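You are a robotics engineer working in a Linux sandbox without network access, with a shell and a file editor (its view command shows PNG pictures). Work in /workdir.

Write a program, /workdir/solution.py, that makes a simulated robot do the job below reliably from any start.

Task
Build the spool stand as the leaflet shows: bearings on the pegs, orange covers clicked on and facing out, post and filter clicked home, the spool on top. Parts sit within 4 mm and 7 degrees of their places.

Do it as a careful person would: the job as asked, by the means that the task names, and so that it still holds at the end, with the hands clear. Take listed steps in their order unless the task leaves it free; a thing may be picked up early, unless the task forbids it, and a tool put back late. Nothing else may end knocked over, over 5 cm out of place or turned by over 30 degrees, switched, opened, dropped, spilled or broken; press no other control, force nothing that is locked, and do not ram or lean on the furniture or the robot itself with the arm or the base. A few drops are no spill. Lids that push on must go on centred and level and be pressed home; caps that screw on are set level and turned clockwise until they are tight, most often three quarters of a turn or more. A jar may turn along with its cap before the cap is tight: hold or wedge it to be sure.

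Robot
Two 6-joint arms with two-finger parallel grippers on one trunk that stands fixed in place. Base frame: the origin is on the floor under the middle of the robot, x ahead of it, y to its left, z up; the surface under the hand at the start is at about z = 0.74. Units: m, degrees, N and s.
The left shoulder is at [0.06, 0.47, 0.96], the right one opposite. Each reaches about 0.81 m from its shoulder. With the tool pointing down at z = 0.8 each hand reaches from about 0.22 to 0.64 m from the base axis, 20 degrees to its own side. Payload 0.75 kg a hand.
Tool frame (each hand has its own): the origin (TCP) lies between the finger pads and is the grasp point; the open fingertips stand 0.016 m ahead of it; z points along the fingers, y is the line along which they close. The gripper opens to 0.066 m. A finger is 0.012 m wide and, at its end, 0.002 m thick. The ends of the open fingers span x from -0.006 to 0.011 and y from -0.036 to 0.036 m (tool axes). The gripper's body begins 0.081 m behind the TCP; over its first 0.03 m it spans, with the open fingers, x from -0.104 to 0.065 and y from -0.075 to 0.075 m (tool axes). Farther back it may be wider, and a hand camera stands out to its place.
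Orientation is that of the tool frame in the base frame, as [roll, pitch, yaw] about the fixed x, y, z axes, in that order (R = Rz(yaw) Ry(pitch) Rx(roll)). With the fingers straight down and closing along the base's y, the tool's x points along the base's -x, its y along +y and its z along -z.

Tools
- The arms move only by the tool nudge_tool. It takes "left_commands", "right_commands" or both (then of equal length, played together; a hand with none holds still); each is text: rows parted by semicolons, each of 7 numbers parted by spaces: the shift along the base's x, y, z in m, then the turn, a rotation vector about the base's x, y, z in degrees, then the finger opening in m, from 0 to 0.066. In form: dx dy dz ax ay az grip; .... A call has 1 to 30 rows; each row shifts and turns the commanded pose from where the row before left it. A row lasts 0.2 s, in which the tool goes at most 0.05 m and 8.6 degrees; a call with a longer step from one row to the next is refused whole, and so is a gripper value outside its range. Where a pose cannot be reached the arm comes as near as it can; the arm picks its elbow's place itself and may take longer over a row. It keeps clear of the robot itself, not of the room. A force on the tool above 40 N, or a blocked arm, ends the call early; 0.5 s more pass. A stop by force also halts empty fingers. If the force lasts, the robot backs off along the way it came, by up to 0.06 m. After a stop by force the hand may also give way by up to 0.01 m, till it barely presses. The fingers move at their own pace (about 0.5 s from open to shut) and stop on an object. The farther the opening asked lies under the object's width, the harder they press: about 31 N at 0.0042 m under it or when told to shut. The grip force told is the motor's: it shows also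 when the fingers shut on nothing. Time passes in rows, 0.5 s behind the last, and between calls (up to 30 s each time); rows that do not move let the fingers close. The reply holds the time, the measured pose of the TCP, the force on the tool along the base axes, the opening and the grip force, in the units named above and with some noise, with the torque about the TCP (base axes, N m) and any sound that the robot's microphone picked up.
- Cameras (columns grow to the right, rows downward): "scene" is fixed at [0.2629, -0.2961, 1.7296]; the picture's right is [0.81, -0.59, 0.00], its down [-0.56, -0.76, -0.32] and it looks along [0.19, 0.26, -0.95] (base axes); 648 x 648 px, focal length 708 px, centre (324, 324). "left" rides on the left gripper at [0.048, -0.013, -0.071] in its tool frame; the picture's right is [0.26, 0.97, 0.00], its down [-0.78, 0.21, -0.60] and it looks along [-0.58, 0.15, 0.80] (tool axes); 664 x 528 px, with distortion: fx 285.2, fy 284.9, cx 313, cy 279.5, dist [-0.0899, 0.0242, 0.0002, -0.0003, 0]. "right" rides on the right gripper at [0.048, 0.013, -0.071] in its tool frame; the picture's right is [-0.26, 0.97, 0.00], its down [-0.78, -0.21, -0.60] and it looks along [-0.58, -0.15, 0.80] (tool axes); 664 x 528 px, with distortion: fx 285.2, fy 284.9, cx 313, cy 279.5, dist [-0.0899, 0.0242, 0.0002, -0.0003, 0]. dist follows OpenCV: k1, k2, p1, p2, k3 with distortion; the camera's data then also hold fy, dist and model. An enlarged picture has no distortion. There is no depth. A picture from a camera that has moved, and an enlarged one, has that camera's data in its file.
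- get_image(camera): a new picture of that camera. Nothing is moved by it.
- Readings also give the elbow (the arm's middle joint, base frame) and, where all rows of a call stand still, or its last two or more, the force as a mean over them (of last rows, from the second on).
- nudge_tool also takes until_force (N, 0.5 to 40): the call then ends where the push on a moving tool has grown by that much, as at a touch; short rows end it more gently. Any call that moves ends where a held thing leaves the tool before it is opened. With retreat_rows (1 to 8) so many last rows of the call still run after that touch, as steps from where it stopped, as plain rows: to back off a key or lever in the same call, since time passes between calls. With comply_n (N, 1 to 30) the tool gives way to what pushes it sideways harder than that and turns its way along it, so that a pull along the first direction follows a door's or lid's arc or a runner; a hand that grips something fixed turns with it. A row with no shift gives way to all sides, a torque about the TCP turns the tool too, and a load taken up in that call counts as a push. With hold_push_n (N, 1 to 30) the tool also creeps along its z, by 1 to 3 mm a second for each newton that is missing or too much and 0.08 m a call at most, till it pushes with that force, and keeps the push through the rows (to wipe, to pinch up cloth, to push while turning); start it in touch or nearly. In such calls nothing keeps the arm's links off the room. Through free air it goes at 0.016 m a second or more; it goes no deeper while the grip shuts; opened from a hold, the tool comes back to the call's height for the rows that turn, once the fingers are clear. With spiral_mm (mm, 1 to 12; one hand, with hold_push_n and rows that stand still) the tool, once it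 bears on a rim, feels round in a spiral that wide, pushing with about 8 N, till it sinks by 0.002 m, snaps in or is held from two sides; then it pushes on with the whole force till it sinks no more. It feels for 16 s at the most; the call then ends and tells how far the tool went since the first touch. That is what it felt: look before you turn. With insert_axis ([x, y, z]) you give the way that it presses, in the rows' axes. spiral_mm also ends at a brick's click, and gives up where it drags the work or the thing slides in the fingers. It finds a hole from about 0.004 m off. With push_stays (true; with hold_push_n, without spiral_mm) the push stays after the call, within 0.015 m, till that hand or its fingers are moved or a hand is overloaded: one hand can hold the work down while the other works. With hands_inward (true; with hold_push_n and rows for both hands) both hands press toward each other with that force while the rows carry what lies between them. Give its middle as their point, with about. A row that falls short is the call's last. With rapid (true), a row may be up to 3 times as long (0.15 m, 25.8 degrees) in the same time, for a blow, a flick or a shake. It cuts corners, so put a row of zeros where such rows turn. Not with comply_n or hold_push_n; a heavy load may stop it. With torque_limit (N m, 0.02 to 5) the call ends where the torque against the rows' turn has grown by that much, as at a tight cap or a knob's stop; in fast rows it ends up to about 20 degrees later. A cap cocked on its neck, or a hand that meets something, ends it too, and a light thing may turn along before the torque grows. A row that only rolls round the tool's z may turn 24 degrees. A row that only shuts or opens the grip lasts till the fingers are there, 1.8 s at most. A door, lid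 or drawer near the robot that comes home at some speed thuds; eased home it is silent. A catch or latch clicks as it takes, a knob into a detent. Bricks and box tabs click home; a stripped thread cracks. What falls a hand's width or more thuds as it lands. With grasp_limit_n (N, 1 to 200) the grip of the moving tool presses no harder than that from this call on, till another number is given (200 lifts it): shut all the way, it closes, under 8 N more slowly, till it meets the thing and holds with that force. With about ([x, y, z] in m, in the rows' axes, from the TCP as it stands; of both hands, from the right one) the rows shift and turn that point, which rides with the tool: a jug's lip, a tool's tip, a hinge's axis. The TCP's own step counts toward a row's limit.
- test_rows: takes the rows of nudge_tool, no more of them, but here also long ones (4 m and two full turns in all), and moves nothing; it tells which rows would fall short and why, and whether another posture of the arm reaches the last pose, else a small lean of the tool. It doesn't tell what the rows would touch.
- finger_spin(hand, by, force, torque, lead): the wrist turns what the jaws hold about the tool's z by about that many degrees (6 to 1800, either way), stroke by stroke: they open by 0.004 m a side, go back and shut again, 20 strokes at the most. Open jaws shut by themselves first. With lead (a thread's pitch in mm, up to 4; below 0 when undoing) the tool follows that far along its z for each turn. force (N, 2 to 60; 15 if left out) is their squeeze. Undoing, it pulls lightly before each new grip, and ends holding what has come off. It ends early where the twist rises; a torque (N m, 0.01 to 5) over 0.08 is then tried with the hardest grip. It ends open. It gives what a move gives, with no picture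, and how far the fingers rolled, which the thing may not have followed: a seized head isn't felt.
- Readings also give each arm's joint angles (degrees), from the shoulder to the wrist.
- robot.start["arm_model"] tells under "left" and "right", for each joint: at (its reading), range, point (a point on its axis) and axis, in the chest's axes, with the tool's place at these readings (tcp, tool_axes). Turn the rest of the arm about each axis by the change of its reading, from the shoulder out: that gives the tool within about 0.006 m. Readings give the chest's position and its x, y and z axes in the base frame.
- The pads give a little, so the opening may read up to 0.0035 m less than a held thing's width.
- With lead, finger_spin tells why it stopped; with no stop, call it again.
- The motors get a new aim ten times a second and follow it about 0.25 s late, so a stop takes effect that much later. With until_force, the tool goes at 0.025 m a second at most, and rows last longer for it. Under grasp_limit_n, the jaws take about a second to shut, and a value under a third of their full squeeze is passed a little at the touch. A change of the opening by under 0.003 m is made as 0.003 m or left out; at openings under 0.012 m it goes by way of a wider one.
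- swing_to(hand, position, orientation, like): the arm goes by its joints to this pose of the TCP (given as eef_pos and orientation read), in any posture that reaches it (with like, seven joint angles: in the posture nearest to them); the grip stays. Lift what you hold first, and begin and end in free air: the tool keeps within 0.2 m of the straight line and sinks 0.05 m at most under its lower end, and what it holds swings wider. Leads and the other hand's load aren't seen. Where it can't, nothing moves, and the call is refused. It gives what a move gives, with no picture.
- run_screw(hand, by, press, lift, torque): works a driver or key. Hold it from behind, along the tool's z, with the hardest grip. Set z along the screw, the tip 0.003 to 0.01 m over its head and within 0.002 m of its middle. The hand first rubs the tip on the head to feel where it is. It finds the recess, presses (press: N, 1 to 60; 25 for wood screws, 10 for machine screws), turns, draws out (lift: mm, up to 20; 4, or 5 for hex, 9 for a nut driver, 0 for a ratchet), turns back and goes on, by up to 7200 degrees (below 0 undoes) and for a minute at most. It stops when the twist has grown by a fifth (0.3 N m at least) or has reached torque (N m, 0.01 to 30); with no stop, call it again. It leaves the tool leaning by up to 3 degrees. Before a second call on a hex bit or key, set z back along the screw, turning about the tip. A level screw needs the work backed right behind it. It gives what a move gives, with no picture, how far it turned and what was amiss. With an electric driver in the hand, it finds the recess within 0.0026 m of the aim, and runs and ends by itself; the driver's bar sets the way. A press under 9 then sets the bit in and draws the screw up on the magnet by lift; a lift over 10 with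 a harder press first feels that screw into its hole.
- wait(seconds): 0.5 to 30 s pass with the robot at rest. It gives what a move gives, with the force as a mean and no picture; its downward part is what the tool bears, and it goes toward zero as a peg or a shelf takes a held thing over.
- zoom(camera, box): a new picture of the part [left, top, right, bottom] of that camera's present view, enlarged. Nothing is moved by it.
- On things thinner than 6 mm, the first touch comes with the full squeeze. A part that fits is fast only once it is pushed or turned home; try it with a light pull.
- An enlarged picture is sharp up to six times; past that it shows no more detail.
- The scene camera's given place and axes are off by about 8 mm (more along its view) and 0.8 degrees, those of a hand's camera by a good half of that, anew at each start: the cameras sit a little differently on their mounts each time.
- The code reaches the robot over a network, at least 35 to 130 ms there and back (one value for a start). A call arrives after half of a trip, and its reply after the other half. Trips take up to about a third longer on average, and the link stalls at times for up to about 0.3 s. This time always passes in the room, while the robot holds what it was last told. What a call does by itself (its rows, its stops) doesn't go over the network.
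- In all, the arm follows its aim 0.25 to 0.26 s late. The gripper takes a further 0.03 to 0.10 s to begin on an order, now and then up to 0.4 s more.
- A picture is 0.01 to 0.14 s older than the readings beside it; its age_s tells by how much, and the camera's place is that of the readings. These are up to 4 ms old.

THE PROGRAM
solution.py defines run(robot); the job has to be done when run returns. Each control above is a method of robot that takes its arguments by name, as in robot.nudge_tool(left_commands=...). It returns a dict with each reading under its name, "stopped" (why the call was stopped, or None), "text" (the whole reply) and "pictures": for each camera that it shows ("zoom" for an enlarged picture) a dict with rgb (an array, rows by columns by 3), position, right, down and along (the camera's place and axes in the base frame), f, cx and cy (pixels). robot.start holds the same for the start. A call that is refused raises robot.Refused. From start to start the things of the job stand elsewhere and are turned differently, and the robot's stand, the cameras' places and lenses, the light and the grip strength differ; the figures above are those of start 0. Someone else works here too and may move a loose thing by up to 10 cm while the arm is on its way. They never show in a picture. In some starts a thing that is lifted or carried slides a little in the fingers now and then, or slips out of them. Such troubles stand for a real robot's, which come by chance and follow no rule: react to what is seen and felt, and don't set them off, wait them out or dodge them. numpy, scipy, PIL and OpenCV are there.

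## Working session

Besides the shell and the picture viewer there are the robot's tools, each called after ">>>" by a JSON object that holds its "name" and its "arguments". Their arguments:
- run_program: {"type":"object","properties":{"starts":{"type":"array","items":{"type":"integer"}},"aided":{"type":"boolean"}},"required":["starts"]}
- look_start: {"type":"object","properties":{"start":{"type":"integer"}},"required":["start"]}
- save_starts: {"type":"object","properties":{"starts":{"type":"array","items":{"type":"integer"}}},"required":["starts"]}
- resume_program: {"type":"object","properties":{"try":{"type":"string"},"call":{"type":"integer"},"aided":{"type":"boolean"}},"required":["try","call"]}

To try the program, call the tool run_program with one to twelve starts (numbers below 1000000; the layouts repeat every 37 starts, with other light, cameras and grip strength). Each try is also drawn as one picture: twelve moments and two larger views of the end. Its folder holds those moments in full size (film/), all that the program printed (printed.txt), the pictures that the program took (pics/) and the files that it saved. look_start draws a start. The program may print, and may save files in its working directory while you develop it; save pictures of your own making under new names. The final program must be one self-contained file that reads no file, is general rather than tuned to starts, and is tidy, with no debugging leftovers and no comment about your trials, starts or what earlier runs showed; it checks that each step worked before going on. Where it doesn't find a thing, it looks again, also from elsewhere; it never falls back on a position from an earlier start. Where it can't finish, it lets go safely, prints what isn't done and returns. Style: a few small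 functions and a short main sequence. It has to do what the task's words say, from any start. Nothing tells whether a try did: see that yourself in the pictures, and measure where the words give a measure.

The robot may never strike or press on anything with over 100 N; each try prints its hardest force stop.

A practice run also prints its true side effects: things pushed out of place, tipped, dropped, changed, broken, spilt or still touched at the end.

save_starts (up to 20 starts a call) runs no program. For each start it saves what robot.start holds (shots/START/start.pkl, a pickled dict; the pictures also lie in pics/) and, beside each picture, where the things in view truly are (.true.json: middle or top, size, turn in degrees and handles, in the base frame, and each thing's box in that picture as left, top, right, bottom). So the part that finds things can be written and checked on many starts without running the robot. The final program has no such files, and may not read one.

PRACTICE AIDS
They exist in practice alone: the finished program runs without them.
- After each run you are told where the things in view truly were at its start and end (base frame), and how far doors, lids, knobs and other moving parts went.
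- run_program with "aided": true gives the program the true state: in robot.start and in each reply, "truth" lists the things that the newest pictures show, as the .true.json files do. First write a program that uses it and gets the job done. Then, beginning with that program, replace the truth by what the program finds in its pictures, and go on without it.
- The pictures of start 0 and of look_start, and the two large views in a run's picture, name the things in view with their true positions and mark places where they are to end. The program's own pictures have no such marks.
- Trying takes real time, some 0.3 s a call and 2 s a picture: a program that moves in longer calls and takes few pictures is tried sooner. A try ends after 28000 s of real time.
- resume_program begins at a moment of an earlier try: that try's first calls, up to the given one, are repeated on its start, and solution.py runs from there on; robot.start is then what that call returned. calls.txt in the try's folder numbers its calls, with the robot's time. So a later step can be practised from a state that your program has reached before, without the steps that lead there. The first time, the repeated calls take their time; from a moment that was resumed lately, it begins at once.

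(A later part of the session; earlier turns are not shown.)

```bash
cd /workdir && ls && wc -l src/*.py && cat src/a_geom.py src/b_shapes.py src/c_parts.py
```

```text
dev
ed.py
lg.sh
log.txt
mk.sh
old
pics
runs
sh.py
shots
solution.py
src
start0
tools.py
v
   60 src/a_geom.py
  103 src/b_shapes.py
  115 src/c_parts.py
  244 src/d_vision.py
   49 src/e_kin.py
   71 src/f_survey.py
  212 src/g_plan.py
  154 src/h_arm.py
  125 src/i_cell.py
  280 src/j_skills.py
   69 src/k_main.py
 1482 total
import contextlib
import copy
import functools
import itertools

import cv2
import numpy as np
from scipy.optimize import least_squares
from scipy.spatial import ConvexHull
from scipy.spatial.transform import Rotation

# ---------------------------------------------------------------- geometry
# Lengths are in mm and angles in degrees; a pose is a 4 x 4 matrix.

X, Y, Z = np.eye(3)
SAME = np.eye(4)
TABLE = 740.0
norm, inv = np.linalg.norm, np.linalg.inv


def unit(v):
    return np.asarray(v, float) / (norm(v, axis=-1, keepdims=True) + 1e-12)


def pose(at=(0, 0, 0), axes=np.eye(3)):
    T = np.eye(4)
    T[:3, :3], T[:3, 3] = axes, at
    return T


def turn(vector, about=(0, 0, 0)):
    R = cv2.Rodrigues(np.radians(np.asarray(vector, float)))[0]
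    return pose(about - R @ np.asarray(about, float), R)


def facing(z, y, at=(0, 0, 0)):
    """The pose with this z axis and a y axis as near to the given one as can be."""
    z = unit(z)
    x = unit(np.cross(y, z))
    return pose(at, np.c_[x, np.cross(z, x), z])


def apply(T, points):
    return np.asarray(points, float) @ T[:3, :3].T + T[:3, 3]


def gap(A, B):
    """The shift and the rotation vector that take pose A to pose B."""
    R = Rotation.from_matrix(B[:3, :3] @ A[:3, :3].T)
    return np.r_[B[:3, 3] - A[:3, 3], R.as_rotvec(degrees=True)]


def moved(T, step):
    return pose(T[:3, 3] + step[:3], turn(step[3:])[:3, :3] @ T[:3, :3])


def angle(a, b):
    return np.degrees(np.arccos(np.clip(unit(a) @ unit(b), -1, 1)))


# ------------------------------------------------------------------ shapes

def box(x, y, z):
    """Corners of a box; a single number stands for the range from minus to plus it."""
    return np.array(list(itertools.product(*[(-r, r) if np.isscalar(r) else r for r in (x, y, z)])), float)


def rectangle(x, y, z):
    return box(x, y, [z])[[0, 1, 3, 2]]


def ring(radius, z, x=0.0, sides=36):
    a = np.linspace(0, 2 * np.pi, sides, endpoint=False)
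    return np.c_[x + radius * np.cos(a), radius * np.sin(a), np.full(sides, z)]


def drum(radius, z, x=0.0, sides=36):
    return np.vstack([ring(radius, h, x, sides) for h in z])


def along_edges(edges, spacing):
    """Rows of point, direction and whatever else is known of an edge, at even steps along each."""
    rows = []
    for a, b, *known in edges:
        n = max(1, round(norm(b - a) / spacing))
        rows.append(np.c_[a + np.outer((np.arange(n) + 0.5) / n, b - a), [np.hstack([unit(b - a), *known])] * n])
    return np.vstack(rows)


class Shape:
    """Convex solids (colour, corners) with flat marks on them (colour, outline, normal)."""

    def __init__(self, solids, marks=(), spacing=1.5):
        self.colours = np.array([item[0] for item in [*solids, *marks]])
        self.corners = np.vstack([corners for _, corners in solids])
        self.low, self.high = self.corners.min(0), self.corners.max(0)
        self.middle = (self.low + self.high) / 2
        self.radius = norm(self.corners - self.middle, axis=1).max()
        self.planes, edges = [], []
        for k, (_, corners) in enumerate(solids):
            hull = ConvexHull(corners)
            normals = hull.equations[:, :3]
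            self.planes.append(np.unique(hull.equations.round(4), axis=0))
            edges += [(*corners[np.delete(hull.simplices[i], side)], normals[i], normals[j], normals[i] + normals[j], k)
                      for (i, side), j in np.ndenumerate(hull.neighbors) if j > i and normals[i] @ normals[j] < 0.9999]
        self.skin = np.r_[self.corners, along_edges(edges, 2 * spacing)[:, :3]]
        for k, (_, outline, normal) in enumerate(marks, len(solids)):
            edges += [(a, b, normal, normal, unit(a - outline.mean(0)), k) for a, b in zip(outline, np.roll(outline, 1, 0))]
        rows = along_edges(edges, spacing)
        for k, planes in enumerate(self.planes):
            buried = (rows[:, :3] @ planes[:, :3].T + planes[:, 3]).max(1) < 0.05
            rows = rows[~buried | (rows[:, -1] == k) | (rows[:, -1] >= len(solids))]
        self.points, self.tangents, self.n1, self.n2, self.outward = np.split(rows[:, :-1], 5, axis=1)
        self.colour, self.printed = self.colours[rows[:, -1].astype(int)], rows[:, -1] >= len(solids)

    def distance(self, points, limit):
        """How near the points come to the solids (own axes), at most the limit."""
        near = points[((points > self.low - limit) & (points < self.high + limit)).all(1)]
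        if not len(near):
            return limit
        return min(limit, *((near @ planes[:, :3].T + planes[:, 3]).max(1).min() for planes in self.planes))

    def hides(self, eye, points):
        """Which points lie behind one of the solids as seen from the eye (own axes)."""
        hidden = np.zeros(len(points), bool)
        rays = points - eye
        ends = 1 - 0.6 / norm(rays, axis=1)
        for planes in self.planes:
            height = planes[:, :3] @ eye + planes[:, 3] + 0.05
            slope = rays @ planes[:, :3].T
            t = -height / np.where(abs(slope) < 1e-9, 1e-9, slope)
            enter = np.where(slope < 0, t, 0).max(1, initial=0)
            hidden |= (height.max() > 0) & (enter < np.minimum(np.where(slope >= 0, t, 1).min(1, initial=1), ends))
        return hidden


class Body:
    """A shape at a pose."""

    def __init__(self, shape, at=None):
        self.shape, self.pose = shape, at

    @property
    def middle(self):
        return apply(self.pose, self.shape.middle)


def shift_all(bodies, change):
    for body in bodies:
        body.pose = change @ body.pose


def clearance(these, those, limit):
    """The least distance between two sets of bodies, at most the limit."""
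    for a, b in itertools.product(these, those):
        if norm(a.middle - b.middle) < a.shape.radius + b.shape.radius + limit:
            T = inv(a.pose) @ b.pose
            limit = b.shape.distance(apply(inv(T), a.shape.skin), a.shape.distance(apply(T, b.shape.skin), limit))
            if limit < 0:
                break
    return limit


# ------------------------------------------------------------------- parts

def lying(rotation, height=0.0):
    return turn(rotation), height


FLAT = lying(0 * X)


class Kind(Shape):
    """A shape that can be looked for.

    clue: a colour, where that is on the part, and about how wide it shows.
    rests: each way in which it may lie, the usual one first, as a turn and a height over the table.
    twins: turns that leave it the same.
    pinches: a point, an axis and a width at which fingers can hold it. depths: how far their tips go past that point.
    sure: the share of its outline that has to show from afar. yaws: the headings at which it is looked for.
    """

    def __init__(self, name, solids, marks=(), clue=None, rests=(FLAT,), twins=(SAME,), pinches=(), depths=(1, 3, 6),
                 sure=0.4, yaws=range(0, 360, 10), spacing=1.5):
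        super().__init__(solids, marks, spacing)
        self.name, self.clue, self.sure, self.yaws = name, clue, sure, yaws
        self.twins, self.pinches, self.depths = twins, pinches, depths
        self.rests = [pose((TABLE + height - apply(T, self.corners)[:, 2].min()) * Z) @ T for T, height in rests]


def on_sheet(outline):
    return apply(pose([0, -96.5, 0]) @ turn(54.3 * X), outline)


def across(points):
    return points[:, [0, 2, 1]]


HALF_TURNS = (SAME, turn(180 * Z))
SHEET = turn(54.3 * X)[:3, 2]

BASE = Kind(
    'base',
    [('wood', box(70, (-119.8, 74.9), (3.5, 15))), ('black', box(26.5, 32, (15, 33.4))),
     ('black', box(14, (-107.3, -85.3), (15, 29.4)))],
    [('any', rectangle(5.1, 26.9, 33.4) + 13.25 * s * X, Z) for s in (-1, 1)]
    + [('any', rectangle(9.75, 6.7, 29.4) - 96.3 * Y, Z)],
    clue=('black', (0, 0, 28), 62), rests=[lying(0 * X, 3.5)], spacing=2)
FRAME = Kind(
    'frame',
    [('teal', corners) for corners in [
        drum(14, (0, 7), -40), drum(14, (0, 7), 40), box(40, (-14, 1.9), (0, 7)), box(21.9, (-13.9, -4.2), (7, 15.3)),
        np.r_[box(25, (-32.2, -14), (0, 7)), box(23.65, (-34, -14), (1, 6))],
        *(np.r_[drum(3.8, (7, 19.4), x, 16), ring(3.15, 20.5, x, 16)] for x in (-40, 40))]],
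    clue=('teal', (0, -10, 7), 56), rests=[FLAT, lying(155 * X), lying(-90 * X), lying(-129 * X)],
    pinches=[((0, -24, 5.5), X, 50), ((0, -16, 5.5), Y, 36), ((-42, 0, 5.5), Y, 28), ((42, 0, 5.5), Y, 28),
             ((0, -8, 7.6), Z, 15.3), ((0, -25, 3.5), Z, 7)])
COVER = Kind(
    'cover', [('orange', np.r_[drum(14, (0, 9), -40), drum(14, (0, 9), 40)])],
    [('any', ring(radius, 9, x), Z) for x in (-40, 40) for radius in (7.7, 8.7)],
    clue=('orange', (0, 0, 6), 56), rests=[FLAT, lying(180 * X), lying(90 * X)], twins=HALF_TURNS,
    pinches=[((x, 0, 6), Y, 28) for x in (-35, 0, 35)] + [((0, y, 4.5), Z, 9) for y in (-9, 9)])
BEARING = Kind(
    'bearing', [('steel', drum(11, (-3.5, 3.5)))],
    [(colour, ring(radius, 3.5 * s), s * Z) for s in (-1, 1) for colour, radius in (('red', 9.3), ('steel', 6))],
    clue=('red', (0, 0, 3.5), 12), rests=[lying(0 * X, 12), FLAT, lying(90 * X)],
    twins=[turn(a * Z) @ flip for a in range(0, 360, 15) for flip in (SAME, turn(180 * X))],
    pinches=[((0, 0, z), X, 22) for z in (0, 2.5)], depths=(3, 5.5), sure=0.28)
POST = Kind(
    'post',
    [('white', box(11, 8, (14, 58))), ('white', box(8, 5, (0, 14))),
     ('white', np.r_[box(6, 3.25, (58, 67)), box(5.2, 2.45, (58, 68.5))])],
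    clue=('grey', (0, 0, 36), 36), rests=[lying(90 * X), lying(90 * Y)], twins=HALF_TURNS,
    pinches=[((0, 0, z), axis, width) for z in (50, 25) for axis, width in ((X, 22), (Y, 16))])
FILTER = Kind(
    'filter', [('green', box(11.2, 10.2, (0, 17.6))), ('green', across(drum(11, (-12, 12))) + 23.6 * Z)],
    [('any', across(ring(8.4, 12.5 * s)) + 23.6 * Z, s * Y) for s in (-1, 1)],
    clue=('green', (0, 0, 17), 30), rests=[lying(90 * Y), lying(82 * X), FLAT], twins=HALF_TURNS,
    pinches=[((0, 0, 9), X, 22.4), ((0, 0, 9), Y, 20.4), ((0, 0, 23.6), Y, 25), ((0, 0, 21), X, 22.4)])
SPOOL = Kind(
    'spool',
    [('black', drum(70, (19.65, 22.5), 0, 72)), ('black', drum(70, (-22.5, -19.65), 0, 72)),
     ('purple', drum(58, (-19.65, 19.65), 0, 72))],
    [('any', ring(26, 22.5 * s), s * Z) for s in (-1, 1)],
    clue=('purple', (0, 0, 0), 60), rests=[lying(90 * X, 7), lying(90 * X), FLAT], twins=(SAME, turn(180 * Y)),
    pinches=[((0, 52, 0), Z, 45)], depths=[6], spacing=3)
RACK = Kind('rack', [('black', box(98, 18, (0, 5)))] + [('', drum(6, (5, 12), x, 8)) for x in (-78, -26, 26, 78)],
            clue=('black', (0, 0, 5), 78), twins=HALF_TURNS, spacing=3)
HOLDER_SOLIDS = [('dull', box(25, 25, (0, 5))), ('dull', box(14, 11, (5, 19)))]
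HOLDER = Kind('holder', HOLDER_SOLIDS)
HELD_POST = Kind('post in its holder', [*HOLDER_SOLIDS, ('white', box(11, 8, (19, 63.5))), ('white', box(6, 3.25, (63.5, 74)))],
                 clue=('grey', (0, 0, 15), 56))
CHOCK = Kind('chock', [('', box(55, 36, (0, 20)))], spacing=4)
LEAFLET = Kind(
    'leaflet', [('pale', np.r_[on_sheet(box(210, (0, 326), [0])), box(210, [96.5], [0])])],
    [('black', on_sheet(rectangle((104, 171), (27, 67), 0)), SHEET), ('wood', on_sheet(rectangle((79, 174), (10, 84), 0)), SHEET),
     ('black', on_sheet(ring(23, 0) + [-19, 66, 0]), SHEET), ('black', on_sheet(ring(16, 0) + [-147, 59, 0]), SHEET)],
    clue=('purple', on_sheet([-24, 68, 0]), 18), yaws=range(-130, -46, 4), spacing=8)


STAND = Body(Shape([('', box((-100, 172), 500, (700, 834)))], spacing=10), SAME)
NEIGHBOUR = Shape([('', box((200, 900), (0, 400), (700, 805)))], spacing=10)
WRIST = Shape([('', box((120, 330), 38, 38))], spacing=6)
PALM = Shape([('', corners) for corners in [
    box((-25, 35), 80, (-109, -75)), box((35, 70), 31, (-105, -65)), box((-117, -57), 32, (-140, -87)),
    box((-57, -20), 20, (-135, -76)), box(43, 40, (-240, -104))]], spacing=4)
PADS, EYE = pose([3.6, 0, 12]), np.array([48, 0, -71])


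@functools.cache
def fingers(opening):
    sections = [box(x, np.add(y, opening / 2), [z]) for x, y, z in [
        ((-1.4, 8.6), (0, 2), 16), ((-14.1, 15.7), (3.5, 17.5), -20), ((-17, 17.3), (4.3, 21), -28),
        ((-27, 28), (6, 25.5), -48), (20, (6.5, 25.5), -72)]]
    pieces = [('black', sections[:2]), ('', sections[1:3]), ('', sections[2:])]
    return Shape([(colour, np.vstack(piece) * [1, s, 1]) for colour, piece in pieces for s in (-1, 1)])
```

```bash
cd /workdir && cat src/d_vision.py src/e_kin.py
```

```text
# ------------------------------------------------------------------ vision

# Hue, tolerance and least chroma of each colour, where the table counts as neutral.
HUES = {'red': (26, 14, 0.12), 'orange': (52, 12, 0.14), 'wood': (72, 25, 0.04), 'green': (173, 20, 0.15),
        'teal': (211, 19, 0.13), 'grey': (250, 45, 0.025), 'purple': (290, 18, 0.12)}


def ramp(x, low, high):
    return np.clip((x - low) / (high - low), 0, 1)


class View:
    """A picture without distortion, with the pose of its camera and the fingers in front of it."""

    def __init__(self, picture, table_colour, at, mount, fingers):
        self.rgb = np.float32(picture['rgb'] / table_colour)
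        self.soft = cv2.GaussianBlur(self.rgb, (0, 0), 0.7)
        self.f, self.centre = picture['f'], np.array([picture['cx'], picture['cy']]) - 0.5
        self.size = np.array(self.rgb.shape[1::-1])
        self.pose, self.mount, self.fingers = at, mount, fingers
        self.maps = {}

    def project(self, points):
        local = apply(inv(self.pose), points)
        depth = np.maximum(local[..., 2:], 1.0)
        return self.f * local[..., :2] / depth + self.centre, depth[..., 0]

    def onto(self, pixel, height):
        """Where the ray through a pixel comes down to this height."""
        ray = self.pose[:3, :3] @ np.r_[(pixel - self.centre) / self.f, 1]
        return self.pose[:3, 3] + ray * (height - self.pose[2, 3]) / min(ray[2], -1e-3)

    def likeness(self, colour):
        """How much each pixel looks like a colour, from 0 to 1."""
        if colour not in self.maps:
            rgb = self.soft
            if colour == 'grey':
                rgb = rgb / (cv2.medianBlur(np.uint8(np.clip(rgb, 0, 1.7) * 150), 121) / 150 + 0.01)
            r, g, b = np.moveaxis(rgb / (rgb.sum(2, keepdims=True) + 0.15), 2, 0)
            chroma = (r - g) / 2 ** 0.5 + 1j * (r + g - 2 * b) / 6 ** 0.5
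            lit = ramp(self.soft.max(2), 0.25, 0.4)
            if colour in HUES:
                hue, tolerance, least = HUES[colour]
                off = abs(np.angle(chroma * np.exp(-1j * np.radians(hue)), deg=True))
                like = ramp(off / tolerance, 1.3, 0.7) * ramp(abs(chroma) / least, 0.5, 1) * (lit if least < 0.1 else 1)
            elif colour == 'black':
                like = ramp(rgb.max(2), 0.7, 0.4)
            elif colour == 'pale':
                like = ramp(abs(chroma), 0.14, 0.09) * lit
            elif colour in ('white', 'dull'):
                like = self.likeness('pale') * (ramp(rgb[..., 2], 0.3, 1.35) if colour == 'white' else ramp(rgb[..., 0], 1.3, 0.5))
            else:
                like = 1 - self.likeness('red') if colour == 'steel' else np.ones_like(lit)
            self.maps[colour] = np.float32(like)
        return self.maps[colour]


def sample(image, spots):
    return cv2.remap(image, np.float32(spots), None, cv2.INTER_LINEAR, borderMode=cv2.BORDER_REPLICATE)


def in_front(view, body, others):
    """Those of the others that may hide some of a body."""
    eye = view.pose[:3, 3]
    ray = body.middle - eye
    return [other for other in others for way in [other.middle - eye]
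            if norm(way - ray * np.clip(way @ ray / (ray @ ray), 0, 1)) < other.shape.radius + body.shape.radius]


class Edges:
    """The edge points of a body that a view should show."""

    def __init__(self, view, body, others=()):
        self.view, self.body, shape = view, body, body.shape
        rays = unit(apply(inv(body.pose), view.pose[:3, 3]) - shape.points)
        c1, c2 = (rays * shape.n1).sum(1), (rays * shape.n2).sum(1)
        crease = (np.minimum(c1, c2) > 0.1) & (((shape.n1 * shape.n2).sum(1) < 0.85) | shape.printed)
        index = np.flatnonzero(((c1 * c2 < 0) & ~shape.printed | crease) & (shape.colour != ''))
        self.whole = len(index)
        world = apply(body.pose, shape.points[index])
        pixel, depth = view.project(world)
        shown = ((pixel > 3) & (pixel < view.size - 4)).all(1) & (depth > 15)
        for other in {body, *in_front(view, body, [*others, Body(view.fingers, view.pose @ inv(view.mount))])}:
            back = inv(other.pose)
            shown[shown] = ~other.shape.hides(apply(back, view.pose[:3, 3]), apply(back, world[shown]))
        index, world, self.pixel = index[shown], world[shown], pixel[shown]
        self.points, self.colour, self.count = shape.points[index], shape.colour[index], len(index)
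        self.border = (~crease | shape.printed)[index] & (self.colour != 'any')
        self.scale = view.f / np.median(depth[shown]) if self.count else 1.0
        self.along, outward = (unit(view.project(world + 0.1 * v[index] @ body.pose[:3, :3].T)[0] - self.pixel)
                               for v in (shape.tangents, shape.outward))
        self.normal = self.along[:, ::-1] * [1, -1]
        self.normal *= np.where((self.normal * outward).sum(1) < 0, -1, 1)[:, None]

    def likeness(self, spots, chosen=slice(None)):
        """How much the picture has each point's own colour at that point's row of spots."""
        like = np.zeros(spots.shape[:2], np.float32)
        for colour in set(self.colour[chosen]):
            own = self.colour[chosen] == colour
            like[own] = sample(self.view.likeness(colour), spots[own])
        return like

    def contrast(self, shifts, step):
        """The mean contrast across the borders for each of some shifts across the picture."""
        chosen = np.flatnonzero(self.border)[::1 + self.border.sum() // 90]
        sides = [np.float32(self.pixel[chosen, None] + self.scale * (shifts + way * step * self.normal[chosen, None])) for way in (-1, 1)]
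        inner, outer = (self.likeness(side, chosen) for side in sides)
        change = np.square(np.subtract(*(sample(self.view.soft, side) for side in sides))) @ np.ones(3, np.float32)
        return (inner - outer + 0.5 * inner * outer * change / (change + 0.15 ** 2)).mean(0)

    def scan(self, reach):
        """Note the picture's edges within reach of each point."""
        self.step = step = max(1.0, reach * self.scale / 14)
        n = max(5, int(reach * self.scale / step)) + 4
        offsets = step * np.arange(-n, n + 1)
        spots = self.pixel[:, None] + offsets[:, None] * self.normal[:, None]
        soft = cv2.GaussianBlur(self.view.rgb, (0, 0), 0.8 * step)
        strip = np.mean([sample(soft, spots + k * step * self.along[:, None]) for k in (-1.5, 0, 1.5)], 0)
        slope = norm(strip[:, 2:] - strip[:, :-2], axis=2)
        before, peak, after = slope[:, 1:-3], slope[:, 2:-2], slope[:, 3:-1]
        self.offsets = offsets[3:-3] + step * np.clip((after - before) / (4 * peak - 2 * before - 2 * after + 1e-6), -0.5, 0.5)
        like = self.likeness(spots)
        inner, outer = like[:, :-6], like[:, 6:]
        self.strength = (peak > before) * (peak >= after) * peak ** 2 / (peak ** 2 + 0.06 ** 2) * inner * np.where(
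            self.border[:, None], 1 - 0.6 * outer, 0.5 * outer)
        return self

    def match(self, width):
        """For each point: where it is, how far its edge lies off, a weight, and the direction of that."""
        view = self.view
        world = apply(self.body.pose, self.points)
        pixel, depth = view.project(world)
        off = self.offsets - ((pixel - self.pixel) * self.normal).sum(1)[:, None]
        weights = self.strength * np.exp(-0.5 * (off / max(width * self.scale, 0.8 * self.step)) ** 2)
        total = weights.sum(1)
        slant = -((pixel - view.centre) * self.normal).sum(1) / view.f
        off = (weights * off).sum(1) / (total + 1e-9) * depth / view.f
        return world, off, total / (total + 0.25), np.c_[self.normal, slant] @ view.pose[:3, :3].T

    def found(self):
        """How many of the border points lie on an edge of the picture."""
        return int(np.sum(self.match(0.3)[2][self.border] > 0.4))


class Group:
    """Bodies and views that move as one; the spread is how far they may be off along and about the pivot's axes."""

    def __init__(self, members, pivot, spread):
        self.members, self.pivot, self.total = members, pivot, np.zeros(6)
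        self.prior = (np.asarray(spread, float) + 1e-4) ** -2

    def move(self, step):
        self.total = self.total + step
        shift_all(self.members, self.pivot @ moved(SAME, step) @ inv(self.pivot))

    def shift(self, way):
        self.move(np.r_[way @ self.pivot[:3, :3], 0, 0, 0])

    def slopes(self, edges, points, directions):
        """How each kind of move takes edge points along their directions, as their view sees it."""
        axes, sign = self.pivot[:3, :3], (edges.body in self.members) - (edges.view in self.members)
        return sign * np.c_[directions @ axes, np.radians(np.cross(points - self.pivot[:3, 3], directions)) @ axes]


def fit(views, bodies, groups, reach, others=()):
    """Move the groups till the bodies' edges lie on the pictures' edges; gives the matched edges."""
    prior = np.concatenate([group.prior for group in groups])
    while True:
        edges = [Edges(view, body, [*bodies, *others]) for view in views for body in bodies
                 if any((body in group.members) != (view in group.members) for group in groups)]
        edges = [e.scan(reach) for e in edges if e.count]
        for width in reach * np.array([0.6, 0.6, 0.45, 0.45, 0.3, 0.3, 0.2, 0.2]):
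            H, g = np.diag(prior), -prior * np.concatenate([group.total for group in groups])
            for e in edges:
                world, off, weight, direction = e.match(width)
                J = np.hstack([group.slopes(e, world, direction) for group in groups])
                weight = weight / (0.15 + 1.0 / e.scale + 0.3 * width) ** 2
                H += J.T @ (J * weight[:, None])
                g += J.T @ (weight * off)
            for group, step in zip(groups, np.linalg.solve(H, g).reshape(-1, 6)):
                group.move(step)
        if reach < 1.3:
            return edges
        reach /= 2


def best_fit(view, body, group, starts, reach, others=()):
    """Fit a body from several starting steps, and keep the fit that the view bears out best."""
    first, total, results = body.pose, group.total, []
    for start in starts:
        body.pose, group.total = first, total
        group.move(start)
        group.shift(align(view, [body], reach, others)[1])
        edges = fit([view], [body], [group], 2, others)
        score = sum((e.match(0.3)[2] - 0.35).sum() for e in edges) - 0.3 * group.prior @ group.total ** 2
        results.append((score, body.pose, group.total))
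    _, body.pose, group.total = max(results, key=lambda r: r[0])


def support(edges, body, doubt=5):
    """The share of a body's border that the pictures bear out."""
    own = [e for e in edges if e.body is body]
    return sum(e.found() for e in own) / (sum(e.border.sum() for e in own) + doubt)


def spots(view, kind, rests, others):
    """Resting poses of a kind at the patches of its colour that have about its size."""
    colour, point, size = kind.clue
    _, _, stats, centres = cv2.connectedComponentsWithStats(np.uint8(view.likeness(colour) > 0.5))
    for (area, centre), rest in itertools.product(zip(stats[1:, 4], centres[1:]), rests):
        own = apply(rest, point)
        spot = view.onto(centre, own[2])
        width = area ** 0.5 * view.project(spot)[1] / view.f
        taken = any(other.shape.distance(apply(inv(other.pose), [spot]), 5) < 1 for other in others)
        if 0.45 < width / size < 1.8 and 215 < spot[0] < 850 and -750 < spot[1] < 430 and not taken:
            yield [turn(yaw * Z, spot) @ pose(spot - own) @ rest for yaw in kind.yaws]


def align(view, bodies, reach, others=()):
    """The shift of bodies across the picture at which their colours suit it best, as (contrast, shift)."""
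    edges = [e for body in bodies for e in [Edges(view, body, [*bodies, *others])] if e.border.sum() > 7]
    if not edges:
        return 0.0, np.zeros(3)
    shifts = np.stack(np.meshgrid(*[np.linspace(-reach, reach, 17)] * 2), 2).reshape(-1, 2)
    contrast = np.average([e.contrast(shifts, max(1.0, reach / 8)) for e in edges], 0, [e.border.sum() ** 0.5 for e in edges])
    best = np.argmax(contrast - 0.03 * norm(shifts, axis=1) / reach)
    return contrast[best], view.pose[:3, :2] @ shifts[best]


def best_match(view, kind, guesses, reach, others=()):
    """The guess that suits the view best once it is aligned, as (contrast, pose)."""
    tries = [(*align(view, [Body(kind, guess)], reach, others), guess) for guess in guesses]
    contrast, shift, guess = max(tries, key=lambda t: t[0])
    return contrast, pose(shift) @ guess


def sightings(view, kind, rests, spread, others=()):
    """The matched edges of all things of a kind that a view shows."""
    for guesses in spots(view, kind, rests, others):
        contrast, guess = best_match(view, kind, guesses, np.clip(0.5 * kind.radius, 8, kind.clue[2]), others)
        if contrast > 0.1:
            body = Body(kind, guess)
            body.pose = pose(view.onto(view.project(body.middle)[0], apply(guesses[0], kind.middle)[2]) - body.middle) @ guess
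            yield from fit([view], [body], [Group([body], pose(body.middle), spread)], max(3, kind.radius / 7), others)


# -------------------------------------------------------------- kinematics

LIMITS = np.array([[-175, 175], [-100, 66], [27, 172], [-165, 165], [10, 118], [-165, 165]], float)
UPPER_ARM, ELBOW_BEND, FOREARM, HAND = 305.94, 11.31, 300.0, 199.8
WEIGHTS, GIVE = np.array([0, 0, 2.08, 0, -0.41, 0, 1]) / 1.745, np.array([0, 0.17, 0.2, 0.21, 0.03, 0])
TOOL = pose(HAND * X, np.c_[-Z, Y, X])


def shoulder(side):
    """The side is 1 for the right arm and -1 for the left."""
    return np.array([59.7, -470.0 * side, 960.2])


def links(side, q):
    """The poses of an arm's six links and of its tool."""
    steps = [pose(shoulder(side)) @ turn(side * q[0] * Z), turn(q[1] * Y), pose([60, 0, 300]) @ turn((q[2] - 90) * Y),
             turn(side * q[3] * X), pose(FOREARM * X) @ turn(q[4] * Y), turn(side * q[5] * X), TOOL]
    return list(itertools.accumulate(steps, np.matmul))


def forward(side, q):
    return links(side, q)[-1]


def backward(side, T):
    """The joint angles for a tool pose, with the elbow up; stretched out if it is too far."""
    wrist = T[:3, 3] - HAND * T[:3, 2] - shoulder(side)
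    d, a, b = norm(wrist), UPPER_ARM, FOREARM
    heading = np.degrees(np.arctan2(wrist[1], wrist[0]))
    rise, near, bend = np.degrees(np.arccos(np.clip(
        [wrist[2] / d, (a * a + d * d - b * b) / (2 * a * d), (a * a + b * b - d * d) / (2 * a * b)], -1, 1)))
    R = (turn(heading * Z) @ turn((rise - near - bend + 90) * Y))[:3, :3].T @ T[:3, :3] @ TOOL[:3, :3].T
    wrist = [side * np.arctan2(R[1, 0], -R[2, 0]), np.arccos(np.clip(R[0, 0], -1, 1)), side * np.arctan2(R[0, 1], R[0, 2])]
    return np.r_[side * heading, rise - near - ELBOW_BEND, 180 + ELBOW_BEND - bend, np.degrees(wrist)]


def sag(side, q):
    """How far the arm's weight pulls each joint from its aim."""
    heights = np.array([[link[2, 3] for link in links(side, q + step)] for step in np.eye(7, 6)]) @ WEIGHTS
    return GIVE * (heights[6] - heights[:6])


def strain(side, T):
    """A cost that grows as a tool pose takes the joints to their limits."""
    q = backward(side, T)
    slack = np.minimum(q - LIMITS[:, 0], LIMITS[:, 1] - q)
    return np.exp(-slack / 12).sum() + (q[3] / 150) ** 2 + (q[5] / 300) ** 2 if slack.min() > 0 else np.inf
```

```bash
cd /workdir && cat src/f_survey.py src/g_plan.py
```

```text
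# ------------------------------------------------------------------ survey

ON_TABLE = [10, 10, 0.3, 0.1, 0.1, 8]
COUNTS = {BASE: 1, SPOOL: 1, RACK: 1, FRAME: 2, COVER: 2}


def landmarks(views):
    """The clear sightings in views that may be centimetres off, as (edges, thing, twin)."""
    seen = []
    for kind, count in COUNTS.items():
        found = [e for view in views for e in sightings(view, kind, kind.rests[:1], [20, 20, 20, 5, 5, 10]) if e.count > 0.6 * e.whole]
        things = []
        for e in sorted(found, key=lambda e: -support([e], e.body)):
            if support([e], e.body) < 0.75:
                break
            alike = [(norm(gap(thing.pose, e.body.pose @ twin) * [1, 1, 0, 0, 0, 1.5]), thing, twin)
                     for thing in things for twin in kind.twins]
            distance, thing, twin = min(alike, key=lambda a: a[0], default=(np.inf, None, None))
            if distance < 60:
                seen.append((e, thing, twin))
            elif len(things) < count:
                own = e.body.pose @ inv(kind.rests[0])
                yaw = np.degrees(np.arctan2(own[1, 1], own[0, 1])) - 90
                things.append(Body(kind, pose(e.body.pose[:3, 3] * [1, 1, 0]) @ turn(yaw * Z) @ kind.rests[0]))
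                seen.append((e, things[-1], SAME))
    return seen


def calibrate(arms, views, doubt):
    """Find how far each joint is from its reading: all views have to agree on what lies where on the table."""
    marks = []
    for e, thing, twin in landmarks(views):
        world, off, weight, _ = e.match(0.3)
        pixel, depth = e.view.project(world)
        pixel += (off * e.view.f / depth)[:, None] * e.normal
        marks.append((e, thing, apply(inv(twin), e.points), pixel, 8 * weight / e.count ** 0.5))
    things, usual = {thing: thing.pose for _, thing, *_ in marks}, np.array([arm.usual_offsets for arm in arms])
    spread = np.r_[doubt * np.tile([1.0, 0.8, 0.8, 2.5, 1.5, 2.5], 2), np.tile([1, 1, 1, 0.2, 0.2, 0.2], len(views)), np.full(3 * len(things), 100)]

    def misfit(x):
        offsets, shakes, slides = np.split(x * spread, [12, 12 + 6 * len(views)])
        for arm, offset in zip(arms, usual + offsets.reshape(2, 6)):
            arm.offsets = arm.usual_offsets = offset
        for view, shake in zip(views, shakes.reshape(-1, 6)):
            view.pose = moved(forward(view.arm.side, view.reading + view.arm.offsets) @ view.mount, shake)
        for (thing, start), (dx, dy, yaw) in zip(things.items(), slides.reshape(-1, 3)):
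            thing.pose = moved(start, [dx, dy, 0, 0, 0, yaw])
        return np.concatenate([x, *(((e.view.project(apply(thing.pose, points))[0] - pixel) * e.normal).sum(1) * weight
                                    for e, thing, points, pixel, weight in marks)])
    misfit(least_squares(misfit, np.zeros(len(spread)), loss='soft_l1', max_nfev=25).x)


def confirm(views, body, others):
    """Fit a body on the table to all views, each of which may be a little off; gives the share of it that they bear out."""
    views = [copy.copy(view) for view in views]
    groups = [Group([view], pose(body.middle), [1, 1, 1, 0.3, 0.3, 0.3]) for view in views]
    edges = fit(views, [body], [Group([body], pose(body.middle), ON_TABLE), *groups], 4, others)
    return support(edges, body, 0.5 * max([e.whole for e in edges], default=1))


def find(views, kind, rests, known):
    """The things of a kind that the views show and that aren't inside known ones, as (support, body), best first."""
    found = [(confirm(views, e.body, known), e.body) for view in views for e in sightings(view, kind, rests, ON_TABLE, known)
             if support([e], e.body) > 0.3 and e.count > 0.4 * e.whole and clearance([e.body], known, 0) > -2 - kind.radius / 15]
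    best = []
    for share, body in sorted(found, key=lambda f: -f[0]):
        if all(norm(body.middle - other.middle) > 15 for _, other in best):
            best.append((share, body))
    return best


# ---------------------------------------------------------------- planning

class Trouble(Exception):
    """A step has not worked."""


def hand(T, opening):
    return [Body(fingers(round(opening)), T), Body(PALM, T)]


def backed(T, distance):
    return T @ pose(-distance * Z)


def bottom(bodies):
    return min(apply(body.pose, body.shape.corners)[:, 2].min() for body in bodies)


def room(bodies, obstacles, limit):
    """How far bodies stay from the table and the obstacles, at most the limit."""
    return clearance(bodies, obstacles, min(limit, bottom(bodies) - TABLE))


def hidden(part, eye, others):
    """The share of a part that other bodies hide from an eye."""
    points = apply(part.pose, part.shape.skin[::1 + len(part.shape.skin) // 60])
    return np.any([other.shape.hides(apply(inv(other.pose), eye), apply(inv(other.pose), points)) for other in others], 0).mean()


def crowding(free):
    return 6 * np.exp(-free / 1.5) if free > 1.0 else np.inf


def cheapest(options, extra_cost, count, slack=0.0):
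    """The best few of (cost, option), with an extra cost that is only worked out where it can matter."""
    best = []
    for cost, option in sorted(options, key=lambda o: o[0])[:3000]:
        if cost + slack >= (best[-1][0] if len(best) == count else np.inf):
            break
        cost += extra_cost(option)
        if cost < np.inf:
            best = sorted([*best, (cost, option)], key=lambda o: o[0])[:count]
    return best


def choose(ranked, purpose):
    """The first of some (cost, option)."""
    if not ranked or ranked[0][0] == np.inf:
        raise Trouble(f'there is no way to {purpose}')
    return ranked[0][1]


class Grasp:
    """A pose of the tool in a part's axes and the part's width there; closing may twist the part."""

    def __init__(self, tool, width, twist=0, plain=None):
        self.tool, self.width, self.twist, self.plain = tool, width, twist, tool if plain is None else plain
        self.original = self
        self.opening = 66 if twist else min(66, width + 12)

    def on(self, part):
        T = part.pose @ self.tool
        return turn(self.twist * Z, T[:3, 3]) @ T

    def twin(self, twin):
        grasp = Grasp(twin @ self.tool, self.width, 0, twin @ self.plain)
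        grasp.original = self
        return grasp

    def slipped(self, tool):
        return Grasp(tool, self.width, 0, self.plain)

    def squared(self):
        """The nearest tool pose at which both pads lie flat on the part."""
        pads, axis = self.tool @ PADS, self.plain[:3, 1]
        z, at = pads[:3, 2], pads[:3, 3]
        return facing(z - axis * (z @ axis), axis, at - axis * ((at - self.plain[:3, 3]) @ axis)) @ inv(PADS)


@functools.cache
def grasps(kind):
    """All (cost, grasp) in which the hand touches a part with its fingertips alone."""
    found = {}
    for (point, axis, width), sign, swing, depth in itertools.product(kind.pinches, (1, -1), range(0, 360, 15), kind.depths):
        tool = pose(point) @ turn(swing * axis) @ facing(np.roll(axis, 1), sign * axis) @ pose([-3.6, 0, depth - 16])
        if clearance(hand(tool, width + 8), [Body(kind, SAME)], 4) > 3.3:
            edge_on = kind is BEARING and max(0, 3 - 6 * abs(unit(apply(tool, EYE))[2]))
            for grasp in map(Grasp(tool, width).twin, kind.twins):
                found[tuple((grasp.tool + 0.0123).round(1).flat)] = 1.5 / (depth + 1) + edge_on, grasp
    return list(found.values())


def posture(side, T):
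    """A cost of a tool pose near the table, least with the fingers straight down and the joints at ease."""
    return (angle(T[:3, 2], -Z) / 45) ** 2 + strain(side, T) if T[2, 2] < -0.45 else np.inf


def access(side, T, opening, obstacles):
    """The cost of bringing a hand to a pose along its fingers."""
    free = min(room(hand(backed(T, distance), opening), obstacles, 6) for distance in (0, 10, 30))
    return crowding(free) + 0.3 * strain(side, backed(T, 50))


def picks(side, part, obstacles):
    """The best (cost, grasp) to pick a part up."""
    options = [(cost + posture(side, grasp.on(part)) + abs(twist) / 5, grasp)
               for cost, plain in grasps(part.shape) if abs((part.pose @ plain.tool)[2, 1]) < 0.3
               for twist in ((0, -15, 15, -30, 30) if part.shape in (FRAME, COVER) else [0])
               for grasp in [Grasp(plain.tool, plain.width, twist)]]

    def extra_cost(grasp):
        T = grasp.on(part)
        closing = [Body(fingers(round(width)), T) for width in np.arange(grasp.width, grasp.opening, 8)]
        return (access(side, T, grasp.opening, obstacles) + crowding(clearance(hand(T, grasp.opening), [part], 6))
                + (np.inf if clearance(closing, obstacles, 1) < 0.5 else 0))
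    return cheapest(options, extra_cost, 120, 0.5)


def placings(side, holds, seat, obstacles, count):
    """The best of the (cost, grasp) to put a part into its seat."""
    def extra_cost(grasp):
        start, end = (seat.goal(out) @ grasp.tool for out in (seat.depth + 8, seat.stop))
        return (access(side, end, grasp.width + 6, obstacles) + 0.3 * strain(side, start)
                + crowding(room(hand(start, grasp.width) + hand(end, grasp.width), obstacles, 6)))
    return cheapest([(cost + posture(side, seat.goal() @ grasp.tool), grasp) for cost, grasp in holds], extra_cost, count, 0.3)


def meeting(kind, side, first, second, obstacles):
    """The cost and the part's pose for a hand-over from the arm on this side."""
    sharing = crowding(clearance(hand(first.tool, first.opening), hand(second.tool, second.opening), 9) - 2)
    if sharing == np.inf:
        return np.inf, None
    sharing += 4 * hidden(Body(kind, SAME), apply(backed(second.tool, 25), EYE), hand(first.tool, first.width))
    a, b = first.tool[:3, 2], second.tool[:3, 2]
    own = facing(a + b + 0.01 * first.tool[:3, 0], side * (a - b), (first.tool[:3, 3] + second.tool[:3, 3]) / 2)
    options = []
    for at, pitch, yaw in itertools.product([(400, 30, 890), (380, 0, 960)], range(-60, 61, 30), (-25, 0, 25)):
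        P = pose(at) @ turn(yaw * Z) @ turn(pitch * Y) @ facing(-Z, Y) @ inv(own)
        options.append((strain(side, P @ first.tool) + strain(-side, P @ second.tool) + (pitch / 90) ** 2 + (at[2] - 890) / 100, P))
    best = cheapest(options, lambda P: crowding(room(hand(P @ first.tool, 66) + hand(P @ second.tool, 66), obstacles, 30) - 20), 1)
    return (sharing + best[0][0] / 3, best[0][1]) if best else (np.inf, None)


def hand_over_cost(kind, side, holds, takes, obstacles, later=lambda grasp: 0.0):
    """The cost and the two grasps of the best hand-over between two lists of (cost, grasp)."""
    between = np.degrees(np.arccos(0.99999 * np.inner(*([grasp.tool[:3, 2] for _, grasp in them] for them in (holds, takes)))))
    costs = np.add.outer([cost for cost, _ in holds], [cost for cost, _ in takes]) + 2 + ((between - 130) / 60) ** 2
    options = [(costs[i, j], (holds[i][1], takes[j][1])) for i, j in zip(*np.nonzero(between > 80))]

    def extra_cost(pair):
        cost = meeting(kind, side, *pair, obstacles)[0]
        return cost + later(pair[1].original) if cost < np.inf else cost
    return (cheapest(options, extra_cost, 1, 0.7) or [(np.inf, (None, None))])[0]


def route(holds, seat, obstacles):
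    """From lists of (cost, grasp) for each side: the side and grasp that lead to a seat most easily.

    The third value is the grasp with which the other hand has to take over, or None.
    """
    kind, found = seat.kind, [(np.inf, None)]
    holds = {side: own for side, own in holds.items() if own}
    for side, own in holds.items():
        alike = {grasp.twin(twin): (cost, grasp) for cost, grasp in own for twin in kind.twins}
        for cost, best in placings(side, [(cost, twin) for twin, (cost, _) in alike.items()], seat, obstacles, 1):
            found.append((cost, (side, alike[best][1], None)))
    if min(cost for cost, _ in found) < 5:
        return min(found, key=lambda o: o[0])
    last = {side: [(cost, grasp.twin(twin)) for cost, grasp in placings(side, grasps(kind), seat, obstacles, 10)
                   for twin in kind.twins] for side in (1, -1)}
    for side, own in holds.items():
        if last[-side]:
            cost, pair = hand_over_cost(kind, side, own[:40], last[-side], obstacles)
            found.append((cost, (side, *pair)))
    for side, own in holds.items():
        if last[side] and min(cost for cost, _ in found) > (least := last[side][0][0] + 2.5) + own[0][0] + 4:
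            cost, pair = hand_over_cost(kind, side, own[:5], grasps(kind), obstacles, functools.cache(
                lambda grasp: hand_over_cost(kind, -side, [(0, grasp)], last[side], obstacles)[0] - least))
            found.append((cost + least, (side, *pair)))
    return min(found, key=lambda o: o[0])


class Seat:
    """Where a kind of part belongs on another; it goes in against that one's z axis.

    Measured from home, the part first touches at depth, is surely in at bite, and is let go at stop.
    play is how far it may shift and turn in there.
    """

    def __init__(self, kind, on, at, depth=0, bite=0, stop=0, play=(0.2, 0.2, 2, 1, 1, 1)):
        self.kind, self.on, self.at = kind, on, at
        self.depth, self.bite, self.stop, self.play = depth, bite, stop, play
        self.part, self.done = None, False

    def goal(self, out=0.0):
        return self.on.part.pose @ pose(out * Z) @ self.at

    def miss(self, part):
        """How far a part stands out of this seat, and how far it is off to the side where it has to go in."""
        off = gap(self.at, inv(self.on.part.pose) @ part.pose)
        reach = {FRAME: 25, COVER: 40, POST: 8, FILTER: 6, SPOOL: 45}.get(self.kind, 0)
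        return off[2], norm([*off[:2], reach * np.radians(off[5])])


def leaflet_steps(base):
    frames = [Seat(FRAME, base, facing(s * X, Z, (9.75 * s, 0, 49.5)), 18, 15, 0, (0.7, 0.7, 1, 2.5, 0.7, 1)) for s in (1, -1)]
    rollers = [seat for frame in frames for seat in [
        *(Seat(BEARING, frame, pose((x, 0, 10.5)), 13.5, 12.4, 10) for x in (-40, 40)), Seat(COVER, frame, pose(15.45 * Z), 5, 2.6, 1)]]
    post = Seat(POST, base, pose((0, -96.3, 15.4)), 14, 11)
    return [*frames, *rollers, post, Seat(FILTER, post, pose(58 * Z), 10.5, 7.5), Seat(SPOOL, base, facing(X, Z, (0, 0, 119.9)), 4, 2, 0, [2] * 6)]
```

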